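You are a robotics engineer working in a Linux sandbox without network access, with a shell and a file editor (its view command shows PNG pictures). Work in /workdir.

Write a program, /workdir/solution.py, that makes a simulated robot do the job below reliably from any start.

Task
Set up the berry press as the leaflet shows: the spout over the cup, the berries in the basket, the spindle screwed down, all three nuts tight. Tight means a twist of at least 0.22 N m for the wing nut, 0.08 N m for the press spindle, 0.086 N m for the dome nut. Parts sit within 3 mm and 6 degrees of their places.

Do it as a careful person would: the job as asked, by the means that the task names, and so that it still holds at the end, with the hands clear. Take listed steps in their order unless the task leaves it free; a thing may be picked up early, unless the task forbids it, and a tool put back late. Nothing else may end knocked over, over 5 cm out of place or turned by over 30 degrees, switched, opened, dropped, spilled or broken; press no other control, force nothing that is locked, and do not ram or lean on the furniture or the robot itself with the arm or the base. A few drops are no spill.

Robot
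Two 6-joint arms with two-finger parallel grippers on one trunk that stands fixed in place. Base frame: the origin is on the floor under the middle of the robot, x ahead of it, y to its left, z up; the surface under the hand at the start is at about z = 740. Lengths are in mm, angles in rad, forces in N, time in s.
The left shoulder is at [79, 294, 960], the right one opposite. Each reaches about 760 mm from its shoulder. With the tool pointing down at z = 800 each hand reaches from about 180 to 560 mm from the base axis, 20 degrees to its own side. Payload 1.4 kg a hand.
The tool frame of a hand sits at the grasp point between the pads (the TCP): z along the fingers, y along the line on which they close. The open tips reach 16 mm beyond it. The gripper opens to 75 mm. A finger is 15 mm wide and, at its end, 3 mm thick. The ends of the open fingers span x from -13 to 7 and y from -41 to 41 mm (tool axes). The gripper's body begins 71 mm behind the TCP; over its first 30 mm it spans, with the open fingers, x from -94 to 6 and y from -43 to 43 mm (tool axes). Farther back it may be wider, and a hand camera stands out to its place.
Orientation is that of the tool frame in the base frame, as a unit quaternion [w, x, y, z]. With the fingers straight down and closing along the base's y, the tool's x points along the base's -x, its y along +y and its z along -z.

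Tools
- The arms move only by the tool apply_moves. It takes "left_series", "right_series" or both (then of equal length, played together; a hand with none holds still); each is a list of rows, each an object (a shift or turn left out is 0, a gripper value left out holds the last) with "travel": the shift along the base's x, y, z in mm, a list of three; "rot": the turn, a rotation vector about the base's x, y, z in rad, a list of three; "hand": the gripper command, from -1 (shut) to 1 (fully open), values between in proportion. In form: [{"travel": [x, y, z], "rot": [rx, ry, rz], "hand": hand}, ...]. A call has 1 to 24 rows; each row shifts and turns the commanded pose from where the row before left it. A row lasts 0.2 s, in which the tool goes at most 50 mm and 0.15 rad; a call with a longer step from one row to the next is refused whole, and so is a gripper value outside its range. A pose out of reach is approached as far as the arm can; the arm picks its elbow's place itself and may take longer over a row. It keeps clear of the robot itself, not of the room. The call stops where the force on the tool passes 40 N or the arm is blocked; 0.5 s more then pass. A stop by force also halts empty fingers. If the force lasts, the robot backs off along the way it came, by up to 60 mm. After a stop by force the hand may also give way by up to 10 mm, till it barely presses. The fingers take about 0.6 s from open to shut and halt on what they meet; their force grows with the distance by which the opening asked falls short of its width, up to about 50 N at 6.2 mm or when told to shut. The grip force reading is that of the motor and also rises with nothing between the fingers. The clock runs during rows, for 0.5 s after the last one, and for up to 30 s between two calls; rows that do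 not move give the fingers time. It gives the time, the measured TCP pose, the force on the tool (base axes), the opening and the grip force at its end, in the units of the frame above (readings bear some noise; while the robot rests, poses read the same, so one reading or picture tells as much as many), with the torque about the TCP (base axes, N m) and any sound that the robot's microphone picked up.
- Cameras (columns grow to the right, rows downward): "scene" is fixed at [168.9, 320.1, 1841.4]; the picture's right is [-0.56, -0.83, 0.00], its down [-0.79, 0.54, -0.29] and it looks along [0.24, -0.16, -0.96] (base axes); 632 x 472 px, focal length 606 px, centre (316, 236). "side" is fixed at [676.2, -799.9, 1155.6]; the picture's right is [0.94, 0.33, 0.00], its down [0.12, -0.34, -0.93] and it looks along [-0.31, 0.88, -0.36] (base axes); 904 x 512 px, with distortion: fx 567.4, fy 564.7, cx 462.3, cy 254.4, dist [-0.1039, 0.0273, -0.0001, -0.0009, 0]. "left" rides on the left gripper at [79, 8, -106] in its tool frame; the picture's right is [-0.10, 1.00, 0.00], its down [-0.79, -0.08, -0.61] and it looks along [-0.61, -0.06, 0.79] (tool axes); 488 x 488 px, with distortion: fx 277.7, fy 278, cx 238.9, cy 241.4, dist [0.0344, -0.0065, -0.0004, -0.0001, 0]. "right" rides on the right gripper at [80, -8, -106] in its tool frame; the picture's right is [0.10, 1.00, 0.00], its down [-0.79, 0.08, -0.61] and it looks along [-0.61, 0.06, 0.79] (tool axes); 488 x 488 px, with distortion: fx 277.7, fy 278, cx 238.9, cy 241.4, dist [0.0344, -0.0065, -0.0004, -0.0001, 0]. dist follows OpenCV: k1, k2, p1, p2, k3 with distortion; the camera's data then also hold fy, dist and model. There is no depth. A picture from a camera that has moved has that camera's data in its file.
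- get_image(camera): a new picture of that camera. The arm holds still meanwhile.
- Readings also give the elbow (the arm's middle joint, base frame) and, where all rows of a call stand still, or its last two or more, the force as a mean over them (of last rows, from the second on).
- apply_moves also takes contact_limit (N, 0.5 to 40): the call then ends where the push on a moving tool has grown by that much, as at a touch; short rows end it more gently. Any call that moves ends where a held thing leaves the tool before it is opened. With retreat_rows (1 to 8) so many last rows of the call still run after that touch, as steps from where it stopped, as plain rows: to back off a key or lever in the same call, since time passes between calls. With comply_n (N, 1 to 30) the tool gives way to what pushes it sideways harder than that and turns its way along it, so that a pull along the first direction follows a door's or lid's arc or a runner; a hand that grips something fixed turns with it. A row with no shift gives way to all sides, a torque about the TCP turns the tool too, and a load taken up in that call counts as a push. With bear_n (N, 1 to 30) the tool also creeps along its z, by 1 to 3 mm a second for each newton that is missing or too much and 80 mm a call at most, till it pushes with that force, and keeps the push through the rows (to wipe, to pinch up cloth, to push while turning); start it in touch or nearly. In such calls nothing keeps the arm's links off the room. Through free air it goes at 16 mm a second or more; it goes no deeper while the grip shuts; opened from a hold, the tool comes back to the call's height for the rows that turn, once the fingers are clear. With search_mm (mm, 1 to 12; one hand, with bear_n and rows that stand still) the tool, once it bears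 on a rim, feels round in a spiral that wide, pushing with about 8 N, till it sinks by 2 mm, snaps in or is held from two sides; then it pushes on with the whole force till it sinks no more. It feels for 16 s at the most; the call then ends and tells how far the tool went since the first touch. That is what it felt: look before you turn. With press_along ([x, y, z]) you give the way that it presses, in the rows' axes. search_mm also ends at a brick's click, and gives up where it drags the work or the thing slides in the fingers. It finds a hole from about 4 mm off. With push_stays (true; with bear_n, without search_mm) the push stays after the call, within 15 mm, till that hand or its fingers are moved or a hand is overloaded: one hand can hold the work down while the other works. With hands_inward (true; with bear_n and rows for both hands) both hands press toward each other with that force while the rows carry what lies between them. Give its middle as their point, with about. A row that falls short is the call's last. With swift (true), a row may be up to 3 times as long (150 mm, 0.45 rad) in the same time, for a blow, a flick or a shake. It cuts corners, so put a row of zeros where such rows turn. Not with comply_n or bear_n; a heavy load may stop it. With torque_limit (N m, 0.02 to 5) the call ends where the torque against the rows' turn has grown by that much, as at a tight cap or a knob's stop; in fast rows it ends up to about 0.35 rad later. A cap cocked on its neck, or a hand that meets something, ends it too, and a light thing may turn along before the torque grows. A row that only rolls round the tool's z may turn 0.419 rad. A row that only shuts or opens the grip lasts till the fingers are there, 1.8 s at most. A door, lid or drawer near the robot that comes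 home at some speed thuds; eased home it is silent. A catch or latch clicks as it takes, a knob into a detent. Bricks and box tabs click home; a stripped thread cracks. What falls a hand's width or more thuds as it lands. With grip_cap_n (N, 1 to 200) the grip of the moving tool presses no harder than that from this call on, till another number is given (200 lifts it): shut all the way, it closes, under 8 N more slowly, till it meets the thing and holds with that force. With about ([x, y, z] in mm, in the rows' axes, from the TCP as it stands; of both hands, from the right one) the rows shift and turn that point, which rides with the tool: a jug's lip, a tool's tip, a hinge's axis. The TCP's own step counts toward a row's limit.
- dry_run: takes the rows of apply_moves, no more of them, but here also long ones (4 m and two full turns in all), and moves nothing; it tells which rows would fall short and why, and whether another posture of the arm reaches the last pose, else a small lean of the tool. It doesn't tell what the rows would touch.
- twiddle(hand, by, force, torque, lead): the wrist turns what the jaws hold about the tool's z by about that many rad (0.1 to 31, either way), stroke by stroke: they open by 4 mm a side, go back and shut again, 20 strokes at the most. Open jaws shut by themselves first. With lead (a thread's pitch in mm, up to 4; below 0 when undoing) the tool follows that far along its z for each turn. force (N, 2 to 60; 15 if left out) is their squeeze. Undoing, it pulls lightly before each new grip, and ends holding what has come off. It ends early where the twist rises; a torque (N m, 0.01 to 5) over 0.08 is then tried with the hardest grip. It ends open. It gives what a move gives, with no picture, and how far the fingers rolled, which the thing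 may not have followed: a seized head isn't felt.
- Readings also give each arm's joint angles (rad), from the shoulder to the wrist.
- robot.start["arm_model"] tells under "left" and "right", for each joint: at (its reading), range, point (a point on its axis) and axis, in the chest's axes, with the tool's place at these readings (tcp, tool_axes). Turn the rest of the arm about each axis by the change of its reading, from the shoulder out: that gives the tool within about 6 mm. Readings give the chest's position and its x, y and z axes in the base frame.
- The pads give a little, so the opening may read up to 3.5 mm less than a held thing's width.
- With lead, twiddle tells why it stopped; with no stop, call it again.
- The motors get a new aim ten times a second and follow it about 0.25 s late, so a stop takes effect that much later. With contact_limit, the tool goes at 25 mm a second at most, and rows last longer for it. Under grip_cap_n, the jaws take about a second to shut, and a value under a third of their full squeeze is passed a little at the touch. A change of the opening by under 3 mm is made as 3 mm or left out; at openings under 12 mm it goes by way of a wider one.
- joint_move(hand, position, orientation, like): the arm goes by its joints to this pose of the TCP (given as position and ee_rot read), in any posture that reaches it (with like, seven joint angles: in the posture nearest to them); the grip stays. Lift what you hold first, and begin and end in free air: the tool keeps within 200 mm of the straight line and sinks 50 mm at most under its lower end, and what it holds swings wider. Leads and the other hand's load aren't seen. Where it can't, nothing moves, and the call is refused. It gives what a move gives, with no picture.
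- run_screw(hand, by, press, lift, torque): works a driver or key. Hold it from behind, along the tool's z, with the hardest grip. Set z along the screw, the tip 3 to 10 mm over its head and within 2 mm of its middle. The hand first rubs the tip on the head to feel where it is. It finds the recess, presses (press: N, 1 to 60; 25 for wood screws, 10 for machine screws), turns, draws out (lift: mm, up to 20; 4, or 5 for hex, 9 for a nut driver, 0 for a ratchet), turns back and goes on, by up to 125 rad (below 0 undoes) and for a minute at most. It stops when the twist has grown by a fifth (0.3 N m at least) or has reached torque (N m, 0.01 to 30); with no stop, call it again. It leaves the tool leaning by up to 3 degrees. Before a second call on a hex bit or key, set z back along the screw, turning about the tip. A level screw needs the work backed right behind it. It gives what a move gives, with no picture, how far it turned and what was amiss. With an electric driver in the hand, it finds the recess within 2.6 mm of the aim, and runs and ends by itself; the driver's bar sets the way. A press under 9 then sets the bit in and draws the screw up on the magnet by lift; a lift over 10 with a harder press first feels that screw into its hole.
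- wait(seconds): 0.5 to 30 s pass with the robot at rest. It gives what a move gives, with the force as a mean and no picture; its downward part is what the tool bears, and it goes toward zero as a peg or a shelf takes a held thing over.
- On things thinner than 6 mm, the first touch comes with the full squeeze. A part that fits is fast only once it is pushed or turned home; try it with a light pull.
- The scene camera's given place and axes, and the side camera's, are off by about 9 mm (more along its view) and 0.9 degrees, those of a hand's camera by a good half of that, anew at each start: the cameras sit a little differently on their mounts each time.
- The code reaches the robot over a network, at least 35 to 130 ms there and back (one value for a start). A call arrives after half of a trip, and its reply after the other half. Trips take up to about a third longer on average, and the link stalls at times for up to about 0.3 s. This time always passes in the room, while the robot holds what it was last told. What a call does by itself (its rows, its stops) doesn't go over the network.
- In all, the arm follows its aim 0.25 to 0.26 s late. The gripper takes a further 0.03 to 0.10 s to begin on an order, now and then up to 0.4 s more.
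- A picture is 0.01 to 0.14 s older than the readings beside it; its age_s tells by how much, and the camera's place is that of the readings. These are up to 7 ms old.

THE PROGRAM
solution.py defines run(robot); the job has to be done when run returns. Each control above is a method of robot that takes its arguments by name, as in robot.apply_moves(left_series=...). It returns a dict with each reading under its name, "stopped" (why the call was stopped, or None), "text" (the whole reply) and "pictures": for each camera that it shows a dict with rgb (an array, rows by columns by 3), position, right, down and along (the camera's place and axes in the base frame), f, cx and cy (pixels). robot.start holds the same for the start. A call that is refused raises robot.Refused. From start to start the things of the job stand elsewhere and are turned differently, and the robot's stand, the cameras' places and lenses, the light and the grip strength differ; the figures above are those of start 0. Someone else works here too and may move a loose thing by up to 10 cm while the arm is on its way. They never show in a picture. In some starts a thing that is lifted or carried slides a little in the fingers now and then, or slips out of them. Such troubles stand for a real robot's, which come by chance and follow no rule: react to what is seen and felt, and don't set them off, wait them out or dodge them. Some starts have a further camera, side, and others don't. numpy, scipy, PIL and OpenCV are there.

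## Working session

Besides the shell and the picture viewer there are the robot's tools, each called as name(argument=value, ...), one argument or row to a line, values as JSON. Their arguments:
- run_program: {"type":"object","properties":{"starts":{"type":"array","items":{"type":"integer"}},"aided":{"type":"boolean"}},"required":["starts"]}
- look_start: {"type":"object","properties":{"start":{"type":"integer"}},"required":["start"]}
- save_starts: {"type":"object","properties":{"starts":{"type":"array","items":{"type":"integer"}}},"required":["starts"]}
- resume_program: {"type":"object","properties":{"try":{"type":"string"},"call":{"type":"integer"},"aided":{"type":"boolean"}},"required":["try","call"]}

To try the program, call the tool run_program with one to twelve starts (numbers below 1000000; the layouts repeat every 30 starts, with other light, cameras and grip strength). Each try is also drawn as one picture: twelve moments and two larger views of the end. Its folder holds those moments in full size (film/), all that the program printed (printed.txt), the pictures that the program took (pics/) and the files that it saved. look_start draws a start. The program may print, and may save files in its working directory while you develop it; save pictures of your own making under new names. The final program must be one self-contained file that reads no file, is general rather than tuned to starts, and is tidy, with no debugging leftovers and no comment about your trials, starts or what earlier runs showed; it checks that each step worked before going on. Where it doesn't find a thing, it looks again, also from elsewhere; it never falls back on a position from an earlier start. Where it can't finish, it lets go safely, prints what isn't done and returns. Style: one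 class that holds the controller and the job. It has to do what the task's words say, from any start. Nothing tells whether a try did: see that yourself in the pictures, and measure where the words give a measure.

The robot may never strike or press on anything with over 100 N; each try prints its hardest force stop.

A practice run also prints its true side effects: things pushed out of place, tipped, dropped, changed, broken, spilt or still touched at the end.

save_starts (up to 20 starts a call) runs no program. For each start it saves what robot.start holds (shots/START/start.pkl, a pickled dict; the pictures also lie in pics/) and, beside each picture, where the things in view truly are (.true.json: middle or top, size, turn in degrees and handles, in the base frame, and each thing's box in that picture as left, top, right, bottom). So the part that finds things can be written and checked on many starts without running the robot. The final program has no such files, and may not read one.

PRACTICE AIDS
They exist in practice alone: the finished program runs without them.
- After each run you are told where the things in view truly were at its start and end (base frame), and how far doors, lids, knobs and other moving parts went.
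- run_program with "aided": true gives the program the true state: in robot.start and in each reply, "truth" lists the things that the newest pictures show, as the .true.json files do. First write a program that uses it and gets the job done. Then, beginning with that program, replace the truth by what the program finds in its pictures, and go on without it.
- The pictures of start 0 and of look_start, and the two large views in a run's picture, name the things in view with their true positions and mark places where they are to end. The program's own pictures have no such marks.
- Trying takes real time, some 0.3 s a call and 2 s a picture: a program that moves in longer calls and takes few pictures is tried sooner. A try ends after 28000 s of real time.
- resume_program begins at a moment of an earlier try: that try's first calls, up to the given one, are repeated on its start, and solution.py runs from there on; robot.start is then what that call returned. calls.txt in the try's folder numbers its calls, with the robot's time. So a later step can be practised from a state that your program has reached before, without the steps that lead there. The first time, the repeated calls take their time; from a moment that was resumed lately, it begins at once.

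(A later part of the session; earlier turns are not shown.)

```bash
cd /workdir && cat src/p6_plan.py
```

```text
    # ------------------------------------------------------------ keeping clear

    def clearance(self, balls, but=(), extra=()):
        """How far each ball (x, y, z, r) is from the table, the things on it and the walls that may border it."""
        points, radii = balls[:, :3], balls[:, 3]
        beyond = np.abs(points) - STAND
        stand = norm(np.maximum(beyond, 0), axis=1) + np.minimum(beyond.max(1), 0)
        x, y, z = apply(inv(self.table), points).T
        gaps = np.minimum(np.min([z, stand, TABLE_HALF[0] - x, TABLE_HALF[1] - y, TABLE_HALF[1] + 110 + y], 0) - radii, 60)
        for part, T in [(part, self.pose_of(part)) for part in self.standing(but)] + list(extra):
            near = norm(points - T[:3, 3], axis=1) - radii < part.size + 40
            if near.any():
                local = apply(inv(T), points[near])
                gaps[near] = np.min([gaps[near], *[solid.distance(local) - radii[near] for solid in part.solids]], 0)
        return gaps

    def room(self, arm, path, gap, but=(), load=True):
        """For each reading of a path, how far the arm, its hand and its load are from anything."""
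        hand = hand_balls(gap)
        if arm.load and load:
            cloud = apply(arm.load_pose, arm.load.cloud)
            hand = np.vstack([hand, np.column_stack([cloud, np.ones(len(cloud))])])
        balls = []
        for q in path:
            T, links = arm.chain(q + arm.error(q))
            balls.append(np.vstack([moved_balls(T, hand), links]))
        return self.clearance(np.vstack(balls), but).reshape(len(path), -1).min(1)

    @staticmethod
    def raised(arm, T, z):
        """Readings with the tool at height z above T, leant out or drawn back as far as it takes."""
        T = shifted(T, (z - T[2, 3]) * UP)
        outward, aside, _ = rot_z(arm.bearing(T[:3, 3])).T
        choices = sorted(((lean, back) for lean in range(0, 50, 3) for back in range(0, 200, 15)),
                         key=lambda c: 3 * c[0] + c[1])
        poses = np.array([shifted(turned(T, T[:3, 3], -aside * lean * DEG), -back * outward) for lean, back in choices])
        slack = arm.slack(poses)
        return arm.solve(poses[np.argmax(np.minimum(slack, 0.15))])

    @staticmethod
    def room_wanted(room, way):
        """The room that a path should have after this much way from an end at which it has this room."""
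        return np.minimum(18, min(room, 0.7 * room) - 1 + 0.2 * way)

    def way_up(self, arm, T, gap):
        """The drift to the side, for each mm of height, with which the hand best gets clear of the pose T."""
        heights, options = np.arange(0, 141, 10), []
        for drift in [0, *(0.45 * rot_z(k * PI / 4)[:, 0] for k in range(8))]:
            path = [arm.solve(T), *(self.raised(arm, shifted(T, h * drift), T[2, 3] + h) for h in heights[1:])]
            room = self.room(arm, path, gap)
            options.append(((room - self.room_wanted(room[0], heights))[1:].min(), drift))
            if options[0][0] > 0:
                break
        return max(options, key=lambda option: option[0])[1]

    def route(self, arm, goal, gap):
        """Corner readings of a way to the pose goal (up, across and down again), and whether it is a narrow one."""
        start = arm.tool()
        hang = 16 if arm.load is None else max(16, *(start[2, 3] - apply(start @ arm.load_pose, arm.load.cloud)[:, 2]))
        low, top = TABLE + 85 + hang, max(start[2, 3], goal[2, 3])
        near = norm(offset(goal, start)[:3]) < 70
        heights = [*np.arange(max(low, top), max(top + 90, TABLE + 250 + hang), 20), *np.arange(low - 15, top, -15)]
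        ends, best = [(T, self.way_up(arm, T, gap)) for T in (start, goal)], (-15, None)
        for z in [0] * bool(near) + heights:
            up, down = ([self.raised(arm, shifted(T, min(h - T[2, 3], 140) * drift), h) for h in np.arange(z, T[2, 3] + 8, -30)]
                        for T, drift in ends)
            corners = np.array([arm.q, *up[::-1], *down, arm.solve(goal)])
            path, way = self.resample(arm, corners, 10, 0.1)
            room = self.room(arm, path, gap)
            spare = (room - np.minimum(self.room_wanted(room[0], way), self.room_wanted(room[-1], way[-1] - way))).min()
            if spare >= 0:
                return corners, False
            best = max(best, (spare, corners), key=lambda item: item[0])
        if best[1] is None:
            raise Trouble("no clear way for the %s arm" % arm.name)
        return best[1], True

    @staticmethod
    def resample(arm, corners, mm, rad, ease=False):
        """Readings along the corners, at most so far apart, and the way in mm to each."""
        points = np.array([arm.forward(q)[:3, 3] for q in corners])
        turns = np.abs(np.diff(corners, axis=0)) * (2.2, 2.2, 2, 1.3, 1.3, 1)
        marks = np.append(0, np.cumsum(np.maximum(norm(np.diff(points, axis=0), axis=1) / mm, turns.max(1) / rad) + 1e-6))
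        n = int(marks[-1]) + 1
        ticks = np.arange(n + 1.0)
        if ease:
            ticks = np.unique(np.clip([0.35, *np.arange(1, n - 0.9), n - 0.9, n - 0.4, n - 0.12, n], 0.35, n))
        ticks *= marks[-1] / n
        return np.stack([np.interp(ticks, marks, joint) for joint in corners.T], 1), ticks * mm

    def travel(self, arm, goal, gap=None):
        """Takes the tool to the pose goal on a clear way, and sets the opening once it is under way."""
        for _ in range(3):
            corners, narrow = self.route(arm, goal, max(gap or 0, arm.gap))
            path = list(self.resample(arm, corners, *((18, 0.15) if narrow else (42, 0.3)), ease=True)[0])
            gaps = [None if i < min(2, len(path) - 1) else gap for i in range(len(path))]
            stopped = self.send(arm, self.commands(arm, path), gaps, swift=True)
            if stopped and stopped != SHORT:
                raise Trouble("the %s arm was stopped: %s" % (arm.name, stopped))
            there = norm(offset(arm.tool(), goal) * (1, 1, 1, 200, 200, 200)) < 22
            if not there:
                dbg("   fell short", show(offset(arm.tool(), goal)), arm.q)
                arm.command = arm.forward(arm.q)
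            if arm.calls > 5 or not there:
                self.resync(arm)
            if there:
                return
        raise Trouble("the %s arm fell short" % arm.name)

    def home(self, arm):
        """Where a hand waits: high, drawn in, and as far to its side as the walls allow."""
        for heading in np.arange(50, 0, -12) * DEG * arm.side:
            T = pose(aim(heading, 5 * DEG), arm.base + rot_z(heading) @ (215, 0, 35))
            if self.room(arm, [arm.solve(T)], 75).min() > 35:
                break
        return T

    def park(self, arm):
        if norm(offset(arm.tool(), self.home(arm))[:3]) > 30:
            self.travel(arm, self.home(arm))

    def make_way(self, arm):
        """Parks the other arm."""
        self.park(self.right if arm is self.left else self.left)

    # ------------------------------------------------------------ choosing holds

    @staticmethod
    def hold_costs(arm, grip, poses, rise):
        """The cost of each hold (grasp, turn) on a part at these poses; infinite where it is out of reach."""
        tools = np.asarray(poses)[..., None, None, :, :] @ grip.grasps
        slack = np.minimum(arm.slack(tools), arm.slack(shifted(tools, rise * UP)))
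        lowest = (tools[..., 2, :3] @ BODY[:, :3].T + tools[..., 2, 3:] - BODY[:, 3]).min(-1)
        lean = np.arctan2(-tools[..., 2, 0], -tools[..., 2, 2])
        able = (slack > 0.03) & (np.abs(tools[..., 2, 1]) < 0.15) & (lowest > TABLE + 1.5) & (np.abs(lean) < 72 * DEG)
        cost = ((lean - 8 * DEG) / (30 * DEG)) ** 2 + 0.15 / np.maximum(slack, 0.03) + 0.1 * arm.solve(tools)[..., 5] ** 2
        return np.where(able, cost + grip.strains[:, None] + arm.wariness(tools), np.inf)

    def clear_hold(self, arm, part, T, grasps, costs, rise, gap):
        """The cheapest of the grasps that touches nothing else, as (cost, tool pose), or None."""
        best = None
        for turn in np.argsort(costs):
            if not np.isfinite(costs[turn]) or best and costs[turn] > best[0]:
                break
            tool = T @ grasps[turn]
            balls = np.vstack([moved_balls(tool, hand_balls(gap)), arm.chain(arm.inverse(tool))[1]])
            balls = np.vstack([balls + (0, 0, z, 0) for z in np.linspace(0, rise, int(rise / 25) + 2)])
            high = balls[:, 2] - balls[:, 3] > tool[2, 3] - 4
            gaps = self.clearance(balls, [part])
            if gaps.min() > -1.5 and gaps[high].min() > 3:
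                option = costs[turn] + 12 / min(gaps[high].min(), 24), tool
                best = option if best is None or option[0] < best[0] else best
        return best

    def clear_holds(self, arm, part, grip, poses, rise, gap, turn=0):
        """For each grasp its least cost at any of the poses, and the (part's pose, tool's pose) of that.

        The arm has to be able to give the part this turn, too.
        """
        costs = self.hold_costs(arm, grip, poses, rise)
        if turn:
            costs = np.maximum(costs, self.hold_costs(arm, grip, poses @ pose(rot_z(turn)), rise))
        least, holds = np.full(len(grip.grasps), np.inf), {}
        for k, grasps in enumerate(grip.grasps):
            for i in np.argsort(costs[:, k].min(1)):
                if costs[i, k].min() < least[k]:
                    option = self.clear_hold(arm, part, poses[i], grasps, costs[i, k], rise, gap)
                    if option and option[0] < least[k]:
                        least[k], holds[k] = option[0], (poses[i], option[1])
        return least, holds

    def can_take(self, part):
        """Whether any hand can get at a part as it lies."""
        return any(self.clear_holds(arm, part, grip, [self.pose_of(part)], part.lift(grip), grip.open)[1]
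                   for grip in part.grips for arm in self.arms)

    def free_spots(self, part, keep_out=()):
        """Poses at which a part may be put down on the table, and a cost for each."""
        grid = np.array([(x, y) for x in range(200, 640, 30) for y in range(-480, 481, 30)], float)
        taken = [other.footprint(self.pose_of(other)) for other in self.standing([part])] + list(keep_out)
        here, poses, costs = self.pose_of(part)[:2, 3], [], []
        for yaw in np.arange(0, 2 * PI / part.yaws - 1e-6, 30 * DEG):
            rim = part.footprint(pose(rot_z(yaw)) @ part.rest)
            points = grid[:, None] + np.vstack([rim, rim.mean(0)])
            free = np.min([outside(outline, points).min(1) for outline in taken], 0)
            for i in np.flatnonzero((free > 18) & (outside(self.area, points).max(1) < -5)):
                poses.append(flat(*grid[i], yaw) @ part.rest)
                costs.append(60 / min(free[i], 70) + norm(grid[i] - here) / 400)
        some = np.argsort(costs)[::len(costs) * part.grip.grasps[..., 0, 0].size // 150000 + 1]
        return np.array(poses)[some], np.array(costs)[some]

    def plan_carry(self, part, ends, keep_out=()):
        """The first leg of the cheapest way to an end, by way of the table where need be.

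        ends gives for each arm the cost and the hold of each grasp at the end of the way.
        """
        here = self.pose_of(part)

        def takes_with(grip):
            return {arm: self.clear_holds(arm, part, grip, [here], part.lift(grip), grip.open) for arm in self.arms}

        def spot_costs_with(grip):
            return np.array([self.hold_costs(arm, grip, spots, part.lift(grip)) for arm in self.arms])

        takes = takes_with(part.grip)
        legs = [Leg(takes[arm][0][k] + ends[arm][0][k], arm, part.grip, inv(here) @ takes[arm][1][k][1], *ends[arm][1][k], True)
                for arm in self.arms for k in takes[arm][1] if k in ends[arm][1]]
        if min([leg.cost for leg in legs], default=np.inf) > RELAY_COST:
            spots, spot_costs = self.free_spots(part, keep_out)
            costs = spot_costs_with(part.grip)
            onward = np.array([ends[arm][0] for arm in self.arms])[:, None]
            for _ in range(3):
                rest = (costs.min(3) + onward).min((0, 2)) + spot_costs + RELAY_COST
                onward = np.minimum(onward, (costs.min(3) + rest[:, None]).min(1, keepdims=True))
            for grip in part.grips:
                if grip is not part.grip:
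                    if any(leg.grip is part.grip for leg in legs):
                        break
                    takes, costs = takes_with(grip), spot_costs_with(grip)
                totals = np.array([takes[arm][0] for arm in self.arms])[:, None] + costs.min(3) + rest[:, None]
                for i, spot, k in zip(*np.unravel_index(np.argsort(totals, None)[:150], totals.shape)):
                    arm = self.arms[i]
                    option = np.isfinite(totals[i, spot, k]) and self.clear_hold(
                        arm, part, spots[spot], grip.grasps[k], costs[i, spot, k], part.lift(grip), grip.open)
                    if option:
                        legs.append(Leg(totals[i, spot, k], arm, grip, inv(here) @ takes[arm][1][k][1], spots[spot], option[1], False))
                        break
        if not legs:
            raise Trouble("no hand can carry the " + part.name)
        return min(legs, key=lambda leg: leg.cost)
```

```bash
cd /workdir && cat src/p7_handle.py src/p8_screw.py
```

```text
    # ------------------------------------------------------------ taking and putting down

    def take(self, arm, part, grip, grasp):
        """Takes a part; grasp is the tool's pose in its frame. Returns False if it lies too unlike what was planned for."""
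        lift, planned = part.lift(grip) * UP, self.pose_of(part)
        self.make_way(arm)
        for _ in range(3):
            self.travel(arm, shifted(self.pose_of(part) @ grasp, lift), grip.open)
            T = self.pinpoint(arm, part)
            if T is None:
                part.trust = 0
                raise Trouble("the %s is not where it was" % part.name)
            if norm(offset(T, planned) * (1, 1, 0, 0, 0, 100)) > 20 or arm.slack(T @ grasp) < 0:
                return False
            miss = offset(shifted(T @ grasp, lift), arm.tool())
            if norm(miss[:2]) < 12 and norm(miss[3:]) < 0.2:
                break
        ray = unit(T[:3, 3] - (arm.tool() @ arm.mount)[:3, 3])
        lead = self.straight(arm, arm.tool(), shifted(T @ grasp, 0.6 * lift), 15)
        lead += [arm.solve(shifted(T @ grasp, h * UP)) for h in np.arange(0.6 * lift[2] - 8, 14, -8)]
        if grip.grounded and part.seat is None:
            self.peck(arm, T @ grasp, 8, lead)
            error = self.depth_error(ray, arm.tool()[2, 3] - (T @ grasp)[2, 3], 3)
            T = shifted(T, error)
            dbg("   touch", error)
            if norm(offset(arm.tool(), T @ grasp)[:2]) > 2:
                self.peck(arm, T @ grasp)
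        else:
            self.land(arm, T @ grasp, lead, 2.5)
        self.pick_up(arm, part, grip, T, grasp)
        return True

    def pick_up(self, arm, part, grip, T, grasp):
        """Shuts the fingers on a part at the pose T, and lifts it."""
        dbg("   at grasp", show(offset(arm.tool(), T @ grasp)))
        self.fingers(arm, 0, grip.squeeze)
        dbg("   gap", arm.gap, show(offset(arm.tool(), T @ grasp)), self.force(arm))
        if not grip.fits(arm.gap):
            raise Trouble("the fingers missed the " + part.name)
        held = inv(arm.tool()) @ T
        arm.load, arm.grip, part.spot, part.seat = part, grip, None, None
        arm.load_pose = arm.load_guess = shifted(held, (0, -(held @ grasp)[1, 3], 0))
        self.rise(arm, 0.5 * part.lift(grip))

    def feel_load(self, arm, view):
        """Finds from a picture how the load sits between the fingers, in which it may have slid."""
        part, tool = arm.load, arm.tool()
        across = unit(tool[:3, 1] * (1, 1, 0))
        axes = np.transpose([np.cross(across, UP), across, UP])
        guess, turn = tool @ arm.load_guess, 0.02 if part.turns < 24 else 0.001
        T, share = self.refit(view, part, guess, (2, 0.7, 0.6 if arm.grip.grounded else 1.2), 0.02, turn, axes)
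        poses = [turned(guess, tool[:3, 3], angle * tool[:3, 1]) for angle in np.arange(-24, 25, 3) * DEG * (part.kind != "berries")]
        found = view.search(part.solids, poses, disc_of_shifts(12, 1.2) @ axes[:, [0, 2, 1]].T, self.screens(view, part, guess))
        slid, slid_share = self.refit(view, part, found[0][1], (1.5, 0.7, 1.5), 0.04, turn, axes) if found else (T, 0)
        if slid_share > max(1.2 * share, part.enough) + 0.07:
            dbg("   SLID", show(offset(slid, guess)))
            arm.load_pose = arm.load_guess = inv(tool) @ slid
        elif share > part.enough:
            arm.load_pose = inv(tool) @ T

    def let_go(self, arm, spare, rise):
        """Opens the fingers and lifts the hand off. Returns the pose at which the part was left."""
        T = self.pose_of(arm.load)
        self.fingers(arm, min(arm.grip.width + spare, 75))
        if arm.gap < arm.grip.width + 4:
            raise Trouble("the fingers do not let go of the " + arm.load.name)
        arm.load = None
        self.rise(arm, rise)
        return T

    def put_down(self, arm, T, tool):
        """Sets the load on the table at the pose T, with the tool at about this pose."""
        part = arm.load
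        self.travel(arm, shifted(tool, 18 * UP))
        self.feel_load(arm, self.look(arm))
        spot = *(T @ inv(part.rest))[:2, 3], yaw_of(self.pose_of(part) @ inv(part.rest))
        goal = flat(*spot) @ part.rest @ inv(arm.load_pose)
        self.slide(arm, shifted(goal, -5 * UP), 6)
        dbg("   put", show(offset(arm.tool(), goal)), self.force(arm))
        left = self.let_go(arm, arm.grip.spare, part.lift(arm.grip)) @ inv(part.rest)
        part.spot = np.array([*left[:2, 3], yaw_of(left)])
        self.unsettle(part, 5, 0.1)

    def set_down(self, arm):
        """Puts the load on the best free spot that the hand can reach as it holds it."""
        part, grip = arm.load, copy(arm.grip)
        grip.grasps, grip.strains = (part.alike @ inv(arm.load_pose))[None], np.zeros(1)
        spots, spot_costs = self.free_spots(part)
        costs = self.hold_costs(arm, grip, spots, part.lift(grip))[:, 0]
        for i in np.argsort(costs.min(1) + spot_costs)[:150]:
            option = self.clear_hold(arm, part, spots[i], grip.grasps[0], costs[i], part.lift(grip), grip.open)
            if option:
                return self.put_down(arm, spots[i], option[1])
        raise Trouble("there is no place to put the %s down" % part.name)

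    def set_aside(self, part, keep_out):
        """Moves a part to a free spot outside these outlines."""
        leg = self.plan_carry(part, {arm: (np.zeros(len(part.grip.grasps)), {}) for arm in self.arms}, keep_out)
        dbg("ASIDE", part.name, leg.arm.name, leg.place[:3, 3])
        if self.take(leg.arm, part, leg.grip, leg.grasp):
            self.put_down(leg.arm, leg.place, leg.tool)

    # ------------------------------------------------------------ fitting

    def seat_for(self, part):
        """Where in the frame a part is to end."""
        return pose(p=np.add(part.step.place, self.parts[part.step.on].seat[:3, 3] if part.step.on else 0))

    def end_holds(self, part):
        """For each arm, the costs and the holds with which it can let go of a part at its place."""
        step = part.step
        yaws = np.arange(0, PI, 15 * DEG) if part.kind == "wing" else [0]
        poses = [self.pose_of(self.frame) @ self.seat_for(part) @ pose(rot_z(yaw), step.release * UP) for yaw in yaws]
        return {arm: self.clear_holds(arm, part, part.grip, poses, step.entry - step.release + 15, part.grip.width + 9,
                                      -CATCH * (part.kind in THREADS)) for arm in self.arms}

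    def fetch(self, part):
        """Takes a part, by way of the table where need be. Returns the arm, and the part's turn in the frame."""
        for _ in range(9):
            _, arm, grip, grasp, T, tool, last = self.plan_carry(part, self.end_holds(part))
            dbg("PLAN", part.name, arm.name, "last" if last else T[:3, 3], "lean %.0f %.0f" % tuple(np.arctan2(-t[2, 0], -t[2, 2]) / DEG for t in (self.pose_of(part) @ grasp, tool)), arm.solve(tool), self.robot.t)
            arm.tried.append(self.pose_of(part) @ grasp)
            taken = self.take(arm, part, grip, grasp)
            arm.tried.pop()
            if taken:
                arm.tried.append(tool)
                if last:
                    return arm, yaw_of(inv(self.pose_of(self.frame)) @ tool @ inv(grasp))
                self.put_down(arm, T, tool)
                arm.tried.pop()
        raise Trouble("the %s could not be brought to the frame" % part.name)

    def visit_press(self, arm, goal, gap=None):
        """Takes the tool to the pose goal by the frame, and makes sure that the frame is there."""
        goal = inv(self.pose_of(self.frame)) @ goal
        self.make_way(arm)
        self.travel(arm, self.pose_of(self.frame) @ goal, gap)
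        if self.sight(arm, self.look(arm), self.frame) is None:
            self.find_again([self.frame])
            self.make_way(arm)
            self.travel(arm, self.pose_of(self.frame) @ goal, gap)

    def look_at_press(self, arm, name=None):
        """Finds the frame in a new picture, and the named part on it. Returns the view and the frame's pose."""
        view = self.look(arm)
        frame = self.sight(arm, view, self.frame)
        frame = self.pose_of(self.frame) if frame is None else frame
        if name:
            part = self.parts[name]
            T, share = self.refit(view, part, frame @ part.seat, (1.2, 1.2, 0.5), 0.005, 0.01 if part.turns < 24 else 0.001)
            if share > 0.3:
                part.seat[:2, 3] = (inv(frame) @ T)[:2, 3]
        return view, frame

    def aim_at_seat(self, arm, yaw):
        """From a new picture, the tool's pose that has the load on its seat with this turn."""
        view, frame = self.look_at_press(arm, arm.load.step.on)
        self.feel_load(arm, view)
        return frame @ self.seat_for(arm.load) @ pose(rot_z(yaw)) @ inv(arm.load_pose)

    def line_up(self, arm, yaw):
        """Hovers with the load over what takes it. Returns the tool's pose for the seat."""
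        height = arm.load.step.entry + 11
        tool = self.pose_of(self.frame) @ self.seat_for(arm.load) @ pose(rot_z(yaw)) @ inv(arm.load_pose)
        self.visit_press(arm, shifted(tool, height * UP))
        for _ in range(3):
            tool = self.aim_at_seat(arm, yaw)
            miss = offset(shifted(tool, height * UP), arm.tool())
            dbg("   line up", show(miss))
            if norm(miss[:2]) < 4 and norm(miss[3:]) < 0.035 and abs(miss[2]) < 6:
                break
            self.follow(arm, [arm.solve(shifted(tool, (height + h) * UP)) for h in (7, 4, 1.5, 0)])
        return tool

    def peck(self, arm, rim, depth=5, lead=()):
        """Comes straight down from a little above the pose rim, and bears lightly on what is there."""
        now = arm.tool()
        if now[2, 3] < rim[2, 3] + 6:
            self.follow(arm, [arm.solve(shifted(now, h * UP)) for h in np.arange(rim[2, 3] - now[2, 3] + 9, 0, -6)[::-1]])
            self.resync(arm)
            lead = self.straight(arm, arm.tool(), shifted(rim, 12 * UP), 15)
        self.follow(arm, [*lead, *(arm.solve(shifted(rim, h * UP)) for h in (11, 7, 4, 1.5, -0.5, -0.6 * depth, -depth))])

    @staticmethod
    def depth_error(ray, height, doubt):
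        """How far off a thing is that was felt this much higher than seen, given the doubt about its depth along ray."""
        height, spread = np.clip(height, -7, 7), doubt ** 2 * ray[2] * ray
        return np.append(spread[:2] * height / (spread[2] + 0.7), height)

    def wiggle(self, arm, radius):
        """Presses the load down lightly while it circles and rocks a little."""
        T, centre, path = arm.tool(), self.pose_of(arm.load)[:3, 3], []
        for k in range(1, 18):
            u = min(k / 8, (17 - k) / 3, 1) * rot_z(k * 2 * PI / 6.5)[:, 0]
            path.append(arm.solve(shifted(turned(T, centre, 1.5 * DEG * u), radius * u)))
        self.follow(arm, path, force=-3 * UP)

    def sink(self, arm, z):
        """Lowers the load till the tool is at this height or goes no farther."""
        for _ in range(4):
            before = arm.tool()[2, 3]
            if before < z + 0.5:
                break
            self.slide(arm, shifted(arm.tool(), (z - before - 3) * UP), 6)
            if arm.tool()[2, 3] > z + 0.5:
                self.wiggle(arm, 1.5)
            dbg("   sink", arm.tool()[2, 3] - z, self.force(arm))
            if arm.tool()[2, 3] > before - 1:
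                break

    def work_in(self, arm, yaw):
        """Feels the load into what takes it, and turns it onto its thread if it has one."""
        part, step = arm.load, arm.load.step
        tool = self.line_up(arm, yaw)
        ray = unit(self.pose_of(part)[:3, 3] - (arm.tool() @ arm.mount)[:3, 3])
        ahead = unit(ray * (1, 1, 0))
        margin = min((step.entry - step.release) / 2, 2 * step.play)
        for a, b in SEARCH:
            self.peck(arm, shifted(tool, step.entry * UP + a * ahead + b * np.cross(UP, ahead)))
            x = offset(arm.tool(), tool)
            if step.entry > step.release:
                self.wiggle(arm, 3)
            dbg("   work in", a, b, show(x)[:3], show(offset(arm.tool(), tool)), "entry", step.entry, self.force(arm))
            if arm.tool()[2, 3] < tool[2, 3] + step.entry - margin:
                self.sink(arm, tool[2, 3] + step.release)
            tool = self.aim_at_seat(arm, yaw)
            miss = offset(arm.tool(), tool)
            dbg("   seen", show(miss))
            if part.kind in THREADS:
                if norm(miss[:2]) < 3 and self.catch_thread(arm):
                    return
            elif miss[2] < step.release + margin and norm(miss[:2]) < step.play + 1:
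                return
            if miss[2] > step.entry - 3:
                tool = shifted(tool, self.depth_error(ray, miss[2] - step.entry, 2 if part.size < 30 else 1))
        raise Trouble("the %s does not go in" % part.name)

    def inspect(self, part, arm=None):
        """Looks at a part on the frame, first from where this arm is. Returns how far it lies from its seat.

        That is a shift, a lean and a turn. A part that isn't seen from any side counts as lost.
        """
        spread = (0.5, 0.5, 3) if part.kind in THREADS else (1.5, 1.5, 2)
        marks, eyes = apply(self.pose_of(part), part.cloud[::9]), []
        for k in range(4):
            if k or not arm:
                arm = self.go_look(marks, np.ones(len(marks)), eyes)[0]
            view, frame = self.look_at_press(arm)
            T, share = self.refit(view, part, frame @ part.seat, spread, 0.015, 0.03 if part.turns < 24 else 0.001)
            spout = view.spout_turns(part, T, 0.02, self.screens(view, part, T)) if part.kind == "pan" else [(1,)]
            if share > part.enough and spout and spout[0][0] > SPOUT:
                seat = inv(frame) @ T
                part.seat = pose(rot_z(yaw_of(seat)), seat[:3, 3])
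                turn = wrap(yaw_of(seat), 2 * PI / part.turns) * (part.turns < 24 and part.kind not in THREADS)
                dbg("   SEAT", part.name, show(np.r_[offset(seat, self.seat_for(part))[:3], lean_of(seat), 0, turn]))
                return np.append(offset(seat, self.seat_for(part))[:3], (lean_of(seat), turn))
        self.lose(part)
        raise Trouble("the %s is not seen in its place" % part.name)

    # ------------------------------------------------------------ screwing

    @staticmethod
    def arc(arm, T, centre, start, end, step=0.14):
        """Readings that turn the pose T about the upright through centre, from one angle to another."""
        angles = np.linspace(start, end, int(abs(end - start) / step) + 2)[1:]
        return [arm.solve(turned(T, centre, angle * UP)) for angle in angles]

    def swing(self, arm, part, T, centre):
        """The longest run of angles, as (low, high), through which the hand at T can turn about centre."""
        angles = np.arange(-120, 121, 5) * DEG + wrap(arm.bearing(centre) - yaw_of(T) - PI)
        tools = np.array([turned(T, centre, a * UP) for a in angles])
        able = np.minimum(arm.slack(tools), arm.slack(shifted(tools, 10 * UP))) > 0.035
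        if able.any():
            able[able] = self.room(arm, arm.solve(tools[able]), part.grip.width + 20, [part], False) > 0
        runs = [run for run in np.split(np.arange(len(able)), np.flatnonzero(np.diff(able)) + 1) if able[run[0]]]
        return tuple(angles[max(runs, key=len)[[0, -1]]]) if runs else (0, 0)

    def room_to_catch(self, arm, yaw):
        """The turn nearest to yaw from which the hand can screw its load on a little."""
        T = self.pose_of(self.frame) @ self.seat_for(arm.load) @ pose(rot_z(yaw), arm.load.step.release * UP)
        low, high = self.swing(arm, arm.load, T @ inv(arm.load_pose), T[:3, 3])
        return yaw + np.clip(0, low + CATCH, high)

    def stays_put(self, arm):
        """Whether the load stays where it is under a light pull."""
        before = arm.q
        self.follow(arm, [before] * 3, force=7 * UP)
        rise = arm.tool()[2, 3] - arm.tool(before)[2, 3]
        dbg("   pull", rise)
        if rise < 5:
            self.follow(arm, [before] * 3)
        return rise < 5

    def catch_thread(self, arm):
        """Turns the load on a little. Returns whether it has taken on its thread."""
        self.follow(arm, self.arc(arm, arm.tool(), self.pose_of(arm.load)[:3, 3], 0, -CATCH, 0.1), force=-2.5 * UP)
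        return self.stays_put(arm)

    def screwing_hold(self, part):
        """The arm and the hold that turn a part farthest in a stroke, and the angles of that stroke."""
        options, T = [], self.pose_of(part)
        for arm, lean in product(self.arms, np.array([15, 10, 20, 5, 26, 33]) * DEG):
            tool = T @ pinch(THREADS[part.kind].grip * UP, 0, lean, 3)
            low, high = self.swing(arm, part, tool, T[:3, 3])
            options.append((min(high - low, 205 * DEG) - abs(lean - 15 * DEG), arm, tool, low, high))
        return max(options, key=lambda option: option[0])[1:]

    def stroke(self, arm, thread, hold, centre, start, end, push):
        """Turns the gripped part from one angle toward another. Returns the angle reached, and whether it's tight.

        The twist that the robot reads holds its joints' friction too, so it has to be well above the one asked for.
        """
        angle, firm = start, 0
        while angle > end + 0.03:
            path = self.arc(arm, hold, centre, angle, end, 0.2)
            stopped = self.send(arm, self.commands(arm, path, -push * UP), torque_limit=0.07 + 0.5 * thread.tight, swift=True)
            angle = angle + wrap(yaw_of(arm.tool()) - yaw_of(hold) - angle + PI / 2) - PI / 2 if stopped else end
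            dbg("   stroke %.0f %.0f" % (angle / DEG, end / DEG), self.twist(arm), stopped and stopped[:70], arm.tool()[2, 3] - hold[2, 3])
            if not stopped and self.twist(arm) < 0.17:
                break
            for step in range(16):
                self.follow(arm, self.arc(arm, hold, centre, angle, angle - 0.05, 0.03), force=-push * UP)
                angle -= 0.05
                dbg("      step", self.twist(arm))
                firm += self.twist(arm) > 1.3 * thread.tight + 0.13
                if firm > 3 or self.twist(arm) > thread.tight + 0.4:
                    return angle, True
                if not firm and (angle < end - 0.1 or step > 1 and self.twist(arm) < 0.13):
                    break
        return angle, False

    def screw_down(self, part):
        """Turns a part that has taken on its thread, stroke by stroke, till it is tight on its seat."""
        thread, seat = THREADS[part.kind], self.seat_for(part)
        arm, hold, low, high = self.screwing_hold(part)
        dbg("SCREW", part.name, arm.name, "lean %.0f" % (lean_of(hold) / DEG - 180), low / DEG, high / DEG)
        if part.kind == "wing":
            low = (low + high - PI) / 2
        first = part.seat
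        grasp = inv(self.pose_of(part)) @ hold
        yaw, angle = 0.0, None
        for stroke in range(int((first[2, 3] - seat[2, 3] + 5) / thread.pitch * 2 * PI / np.clip(high - low, 1, PI)) + 4):
            start = min(low + 0.15 + (yaw - low - 0.15) % PI, high) if part.kind == "wing" else high
            if angle is None:
                T = self.pose_of(self.frame) @ pose(first[:3, :3], part.seat[:3, 3])
                self.visit_press(arm, shifted(turned(T @ grasp, T[:3, 3], start * UP), 25 * UP), thread.open)
                frame = self.look_at_press(arm)[1]
            T = frame @ pose(first[:3, :3], part.seat[:3, 3])
            hold, centre = T @ grasp, T[:3, 3]
            if angle is not None:
                self.follow(arm, self.arc(arm, shifted(hold, 4 * UP), centre, angle, start, 0.35), swift=True)
            self.land(arm, turned(hold, centre, start * UP), tolerance=2.5)
            self.fingers(arm, 0)
            dbg("   regrip", arm.gap, self.robot.t)
            if not part.grip.fits(arm.gap):
                raise Trouble("the fingers missed the " + part.name)
            angle, tight = self.stroke(arm, thread, hold, centre, start, low, 2 * (stroke < 2))
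            yaw = angle
            z = max(part.seat[2, 3] - (start - angle) / (2 * PI) * thread.pitch, seat[2, 3])
            part.seat = pose(first[:3, :3] @ rot_z(yaw), (*seat[:2, 3], z))
            self.fingers(arm, thread.open)
            if arm.calls > 8:
                self.resync(arm)
            if tight:
                self.rise(arm, 35)
                dbg("   count", z - seat[2, 3])
                if min(z - seat[2, 3], self.inspect(part, arm)[2]) < 2:
                    part.seat = pose(first[:3, :3] @ rot_z(yaw), seat[:3, 3])
                    return
                angle = None
        self.rise(arm, 35)
        part.caught = self.inspect(part, arm)[2] < part.step.release - 2
        raise Trouble("the %s does not get tight" % part.name)
```

```bash
cd /workdir && cat src/p9_drag.py src/pb_job.py
```

```text
    # ------------------------------------------------------------ moving the frame

    @staticmethod
    def beam_points(spots):
        """The posts and the press axis of a frame at each of these spots, as complex numbers."""
        return (spots[..., :2] @ (1, 1j))[..., None] + np.exp(1j * spots[..., 2:]) * (-POST_X, 0, POST_X)

    def overreach(self, spots):
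        """How far a frame at each of these spots stands beyond where the hands can screw on it."""
        distances = np.min([np.abs(self.beam_points(spots) - complex(*arm.base[:2])) for arm in self.arms], 0)
        return (distances - (437, 475, 437)).max(-1)

    def crowding(self, part, spots):
        """How much too near a frame at each of these spots stands to a part, or to the nearer arm's way there."""
        here = complex(*part.spot[:2])
        base = min((complex(*arm.base[:2]) for arm in self.arms), key=lambda base: abs(here - base))
        points = (self.beam_points(spots) - here) * abs(base - here) / (base - here)
        aside = np.abs(points - np.clip(points.real, 0, max(abs(base - here) - 330, 0)))
        return np.maximum(135 - np.abs(points), 75 - aside).max(-1)

    @staticmethod
    def towed(spot, post, heading, length):
        """The spots of a frame whose post at this x is drawn so far this way: it follows like a trailer."""
        hitch = np.array([post, 15.0])
        bend = wrap(spot[2] + np.arctan2(hitch[1], hitch[0]) - heading)
        yaw = spot[2] - bend + 2 * np.arctan(np.tan(bend / 2) * np.exp(-length / 170))
        x = spot[0] + post * (np.cos(spot[2]) - np.cos(yaw)) + length * np.cos(heading)
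        y = spot[1] + post * (np.sin(spot[2]) - np.sin(yaw)) + length * np.sin(heading)
        return np.where(np.abs(bend)[..., None] < 115 * DEG, np.stack([x, y, yaw], -1), np.nan)

    @staticmethod
    def post_hold(arm, point):
        return pinch(np.array([point[0], point[1], TABLE + 108]), arm.bearing(point), 40 * DEG, 9)

    def plan_pulls(self, measure):
        """The cheapest series of pulls that makes a measure of the frame's spot negative, and the parts in its way."""
        loose = [part for part in self.standing([self.frame]) if part.seat is None]
        outlines = [part.footprint(self.pose_of(part)) for part in loose]
        rims, firsts = np.vstack(outlines) @ (1, 1j), np.cumsum([0, *map(len, outlines[:-1])])
        prices = np.array([3 if self.can_take(part) else 1e3 for part in loose])
        plate, feet = np.array(BASE_PLATE), np.array([80, -80, 40j, -55j])
        headings, lengths = np.meshgrid(np.arange(0, 2 * PI, 12 * DEG), np.arange(0, 261, 20.0), indexing="ij")
        beam, best = [(0.0, self.frame.spot, np.zeros(len(loose), bool), [])], (np.inf,)
        for _ in range(3):
            options = []
            for (cost, spot, cleared, pulls), post in product(beam, (-POST_X, POST_X)):
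                spots = self.towed(spot, post, headings, lengths)
                middle, turn = spots[..., :2] @ (1, 1j), np.exp(1j * spots[..., 2])
                gaps = np.minimum.reduceat(outside(plate, planar((rims - middle[..., None]) * turn[..., None].conj())), firsts, -1)
                struck = cleared | np.logical_or.accumulate(gaps < np.minimum(gaps[:, :1] - 2, 8 + lengths[..., None] / 10), 1)
                brink = outside(self.area, planar(middle[..., None] + turn[..., None] * feet)).max(-1)
                rear = (middle[..., None] + turn[..., None] * (plate @ (1, 1j))).real.min(-1) - STAND[0]
                able = (brink < np.maximum(brink[:, :1], -2)) & (rear > np.minimum(rear[:, :1] - 1, 45))
                able[:, 0] = True
                shortfall = measure(spots)
                costs = cost + 1.5 + lengths / 80 + (struck & ~cleared) @ prices
                for arm in self.arms:
                    way = np.abs(middle + turn * post - complex(*arm.base[:2]))
                    within = np.logical_and.accumulate(able & (way > 260) & (way < 615), 1) & (lengths > 30)
                    hopes = np.where(within, costs + np.maximum(shortfall + 25, 0) / 12, np.inf)
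                    for i, k in enumerate(hopes.argmin(1)):
                        pull = Pull(arm, post, headings[i, k], lengths[i, k], spots[i, :k + 1])
                        options.append((hopes[i, k], shortfall[i, k], costs[i, k], spots[i, k], struck[i, k], pulls + [pull]))
            beam = []
            for hope, shortfall, *state in sorted(options, key=lambda option: option[0]):
                if hope > 500 or len(beam) == 25:
                    break
                if self.can_pull(state[3][-1]):
                    beam.append(state)
                    if shortfall < -8 and hope < best[0]:
                        best = hope, state[3], [part for part, hit in zip(loose, state[2]) if hit]
        if len(best) == 1:
            raise Trouble("there is no way to draw the frame")
        spot, self.frame.spot = self.frame.spot, best[1][-1].spots[-1]
        blocked = [part for part, price in zip(loose, prices) if price < 10 and not self.can_take(part)]
        self.frame.spot = spot
        return best[1], best[2] + blocked

    def can_pull(self, pull):
        """Whether the hand and the arm have room at both ends of a pull."""
        for spot in pull.spots[[0, -1]]:
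            frame = flat(*spot)
            tool = self.post_hold(pull.arm, apply(frame, (pull.post, 0, 0)))
            seated = [part for part in self.standing() if part.seat is not None]
            extra = [(self.frame, frame)] + [(part, frame @ part.seat) for part in seated]
            balls = np.vstack([moved_balls(tool, hand_balls(40)), pull.arm.chain(pull.arm.solve(tool))[1]])
            if pull.arm.slack(tool) < 0.05 or self.clearance(balls, [self.frame, *seated], extra).min() < 4:
                return False
        return True

    def draw(self, pull):
        """Takes the frame by a post, eases its weight and draws it along."""
        arm, way, length = pull.arm, rot_z(pull.heading)[:, 0], min(pull.length, 140)
        self.visit_press(arm, shifted(self.post_hold(arm, apply(self.pose_of(self.frame), (pull.post, 0, 0))), 50 * UP), 44)
        post = apply(self.look_at_press(arm)[1], (pull.post, 0, 0))
        start = self.post_hold(arm, post)
        self.land(arm, start, self.straight(arm, arm.tool(), shifted(start, 14 * UP), 15), 4)
        self.fingers(arm, 0)
        force, done = 10 * UP, 0.0
        while 9 < arm.gap < 18 and done < length - 6 and norm(force[:2]) < 24:
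            goal = self.post_hold(arm, post + min(done + 15, length + 4) * way)
            self.lean_on(arm, arm.solve(goal), force)
            miss = offset(goal, arm.tool())[:3] * (1, 1, 0)
            force = force + 0.12 * miss + 0.18 * (miss @ way) * way
            done = offset(self.post_hold(arm, post + done * way), arm.tool())[:3] @ -way + done
            dbg("   draw %.0f" % done, force, miss, self.force(arm))
        for _ in range(2):
            self.lean_on(arm, arm.q, 0)
        self.fingers(arm, 44)
        self.frame.spot = self.towed(self.frame.spot, pull.post, pull.heading, done)
        self.unsettle(self.frame, 12, 0.15)
        self.rise(arm, 50)
        self.look_at_press(arm)
        if done < 15:
            raise Trouble("the frame does not follow")

    def lean_on(self, arm, q, force):
        """Eases the commands over to those that hold the readings q with this force."""
        stopped = self.send(arm, np.linspace(arm.inverse(arm.command), q + arm.push(q, force), 4)[1:])
        if stopped:
            raise Trouble("the %s arm was stopped: %s" % (arm.name, stopped))

    def move_frame(self, measure):
        """Draws the frame till a measure of its spot is negative, after setting aside what lies in its way."""
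        for _ in range(16):
            if measure(self.frame.spot) < 0:
                return
            pulls, in_way = self.plan_pulls(measure)
            dbg("PULLS", self.frame.spot, [(p.arm.name, p.post, round(p.heading / DEG), p.length) for p in pulls], [p.name for p in in_way])
            if in_way:
                rim = self.frame.footprint(pose()) * 1.3 @ (1, 1j)
                self.set_aside(in_way[0], [planar(pull.spots[:, :2] @ [[1], [1j]] + np.exp(1j * pull.spots[:, 2:]) * rim).reshape(-1, 2)
                                           for pull in pulls])
            else:
                self.draw(pulls[0])
        raise Trouble("the frame does not get where it is needed")

    # ------------------------------------------------------------ the steps

    def arrange(self, part):
        """Moves the frame if a part's step needs it. The yoke covers the posts, so its step is the last chance."""
        last = part.name == "yoke"
        for each in self.standing() if last else [part]:
            if each.grips and each.seat is None and not self.can_take(each):
                self.move_frame(partial(self.crowding, each))
        if last or min(costs.min() for costs, _ in self.end_holds(part).values()) > 3.4:
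            self.move_frame(self.overreach)

    def insert(self, part):
        """Brings a part to its place in the frame, and leaves it there; one with a thread has then taken on it."""
        if self.parts["yoke"].seat is None:
            self.arrange(part)
        arm, yaw = self.fetch(part)
        self.work_in(arm, self.room_to_catch(arm, yaw) if part.kind in THREADS else yaw)
        self.leave(arm, part.step.release if part.kind in THREADS else 0)
        return arm

    def leave(self, arm, height):
        """Lets go of the load, which is to stay this high over its seat."""
        part = arm.load
        yaw = yaw_of(inv(self.pose_of(self.frame)) @ self.pose_of(part))
        part.seat, part.caught = self.seat_for(part) @ pose(rot_z(yaw), height * UP), part.kind in THREADS
        self.let_go(arm, 14 if part.caught else 9, 40)

    def mount(self, part):
        """Does the leaflet's step for one part, and checks it."""
        for thing in (self.frame, part):
            if thing.trust < FOUND:
                raise Trouble("the %s is not found" % thing.name)
        arm = None if part.caught else self.insert(part)
        if part.caught:
            self.screw_down(part)
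        elif part.kind != "berries":
            miss = self.inspect(part, arm)
            if norm(miss[:2]) > part.step.play + 1.2 or miss[2] > 2.5 or np.abs(miss[3:]).max() > 4 * DEG:
                raise Trouble("the %s does not sit right" % part.name)
            part.seat[2, 3] = self.seat_for(part)[2, 3]

    def free_hand(self, arm):
        """After trouble, gets a hand clear of the work, and puts down what it still holds."""
        arm.command = arm.forward(arm.q)
        self.resync(arm)
        part = arm.load
        if part:
            self.fingers(arm, 0, arm.grip.squeeze)
            if arm.gap < 0.35 * arm.grip.width:
                self.lose(part)
        if not arm.load:
            self.fingers(arm, min(arm.gap + 16, 75))
            return self.rise(arm, 30)
        miss = (inv(self.pose_of(self.frame) @ self.seat_for(part)) @ self.pose_of(part))[:3, 3]
        if norm(miss[:2]) < 15 and miss[2] < part.step.entry + 5:
            if self.stays_put(arm):
                return self.leave(arm, miss[2])
            self.rise(arm, part.step.entry + 10 - miss[2])
        self.set_down(arm)

    def persist(self, step, *parts):
        """Tries a step again after trouble, with the hands freed and whatever is lost sought anew."""
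        for arm in self.arms:
            arm.tried = []
        for attempt in range(TRIES):
            try:
                if attempt:
                    for arm in self.arms:
                        self.free_hand(arm)
                    lost = [part for part in self.parts.values() if part.trust < FOUND and part.name != "leaflet"]
                    if lost and parts:
                        self.find_again(lost)
                return step(*parts)
            except (Trouble, self.robot.Refused) as trouble:
                print("Trouble:", trouble)
        raise Trouble("%d tries failed" % TRIES)

    def withdraw(self):
        """Leaves both hands empty and clear of the work."""
        for arm in self.arms:
            if arm.load:
                self.free_hand(arm)
        for arm in self.arms:
            self.park(arm)

    def work(self):
        to_do = list(STEPS)
        try:
            self.persist(self.survey)
            while to_do:
                self.persist(self.mount, self.parts[to_do[0]])
                dbg("DONE", to_do[0], self)
                del to_do[0]
            print("The press is set up.")
        except Trouble as trouble:
            print("Not done: %s (%s)." % (", ".join(to_do), trouble))
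        try:
            self.persist(self.withdraw)
        except Trouble:
            print("The hands could not be withdrawn.")


def run(robot):
    BerryPress(robot).work()
```

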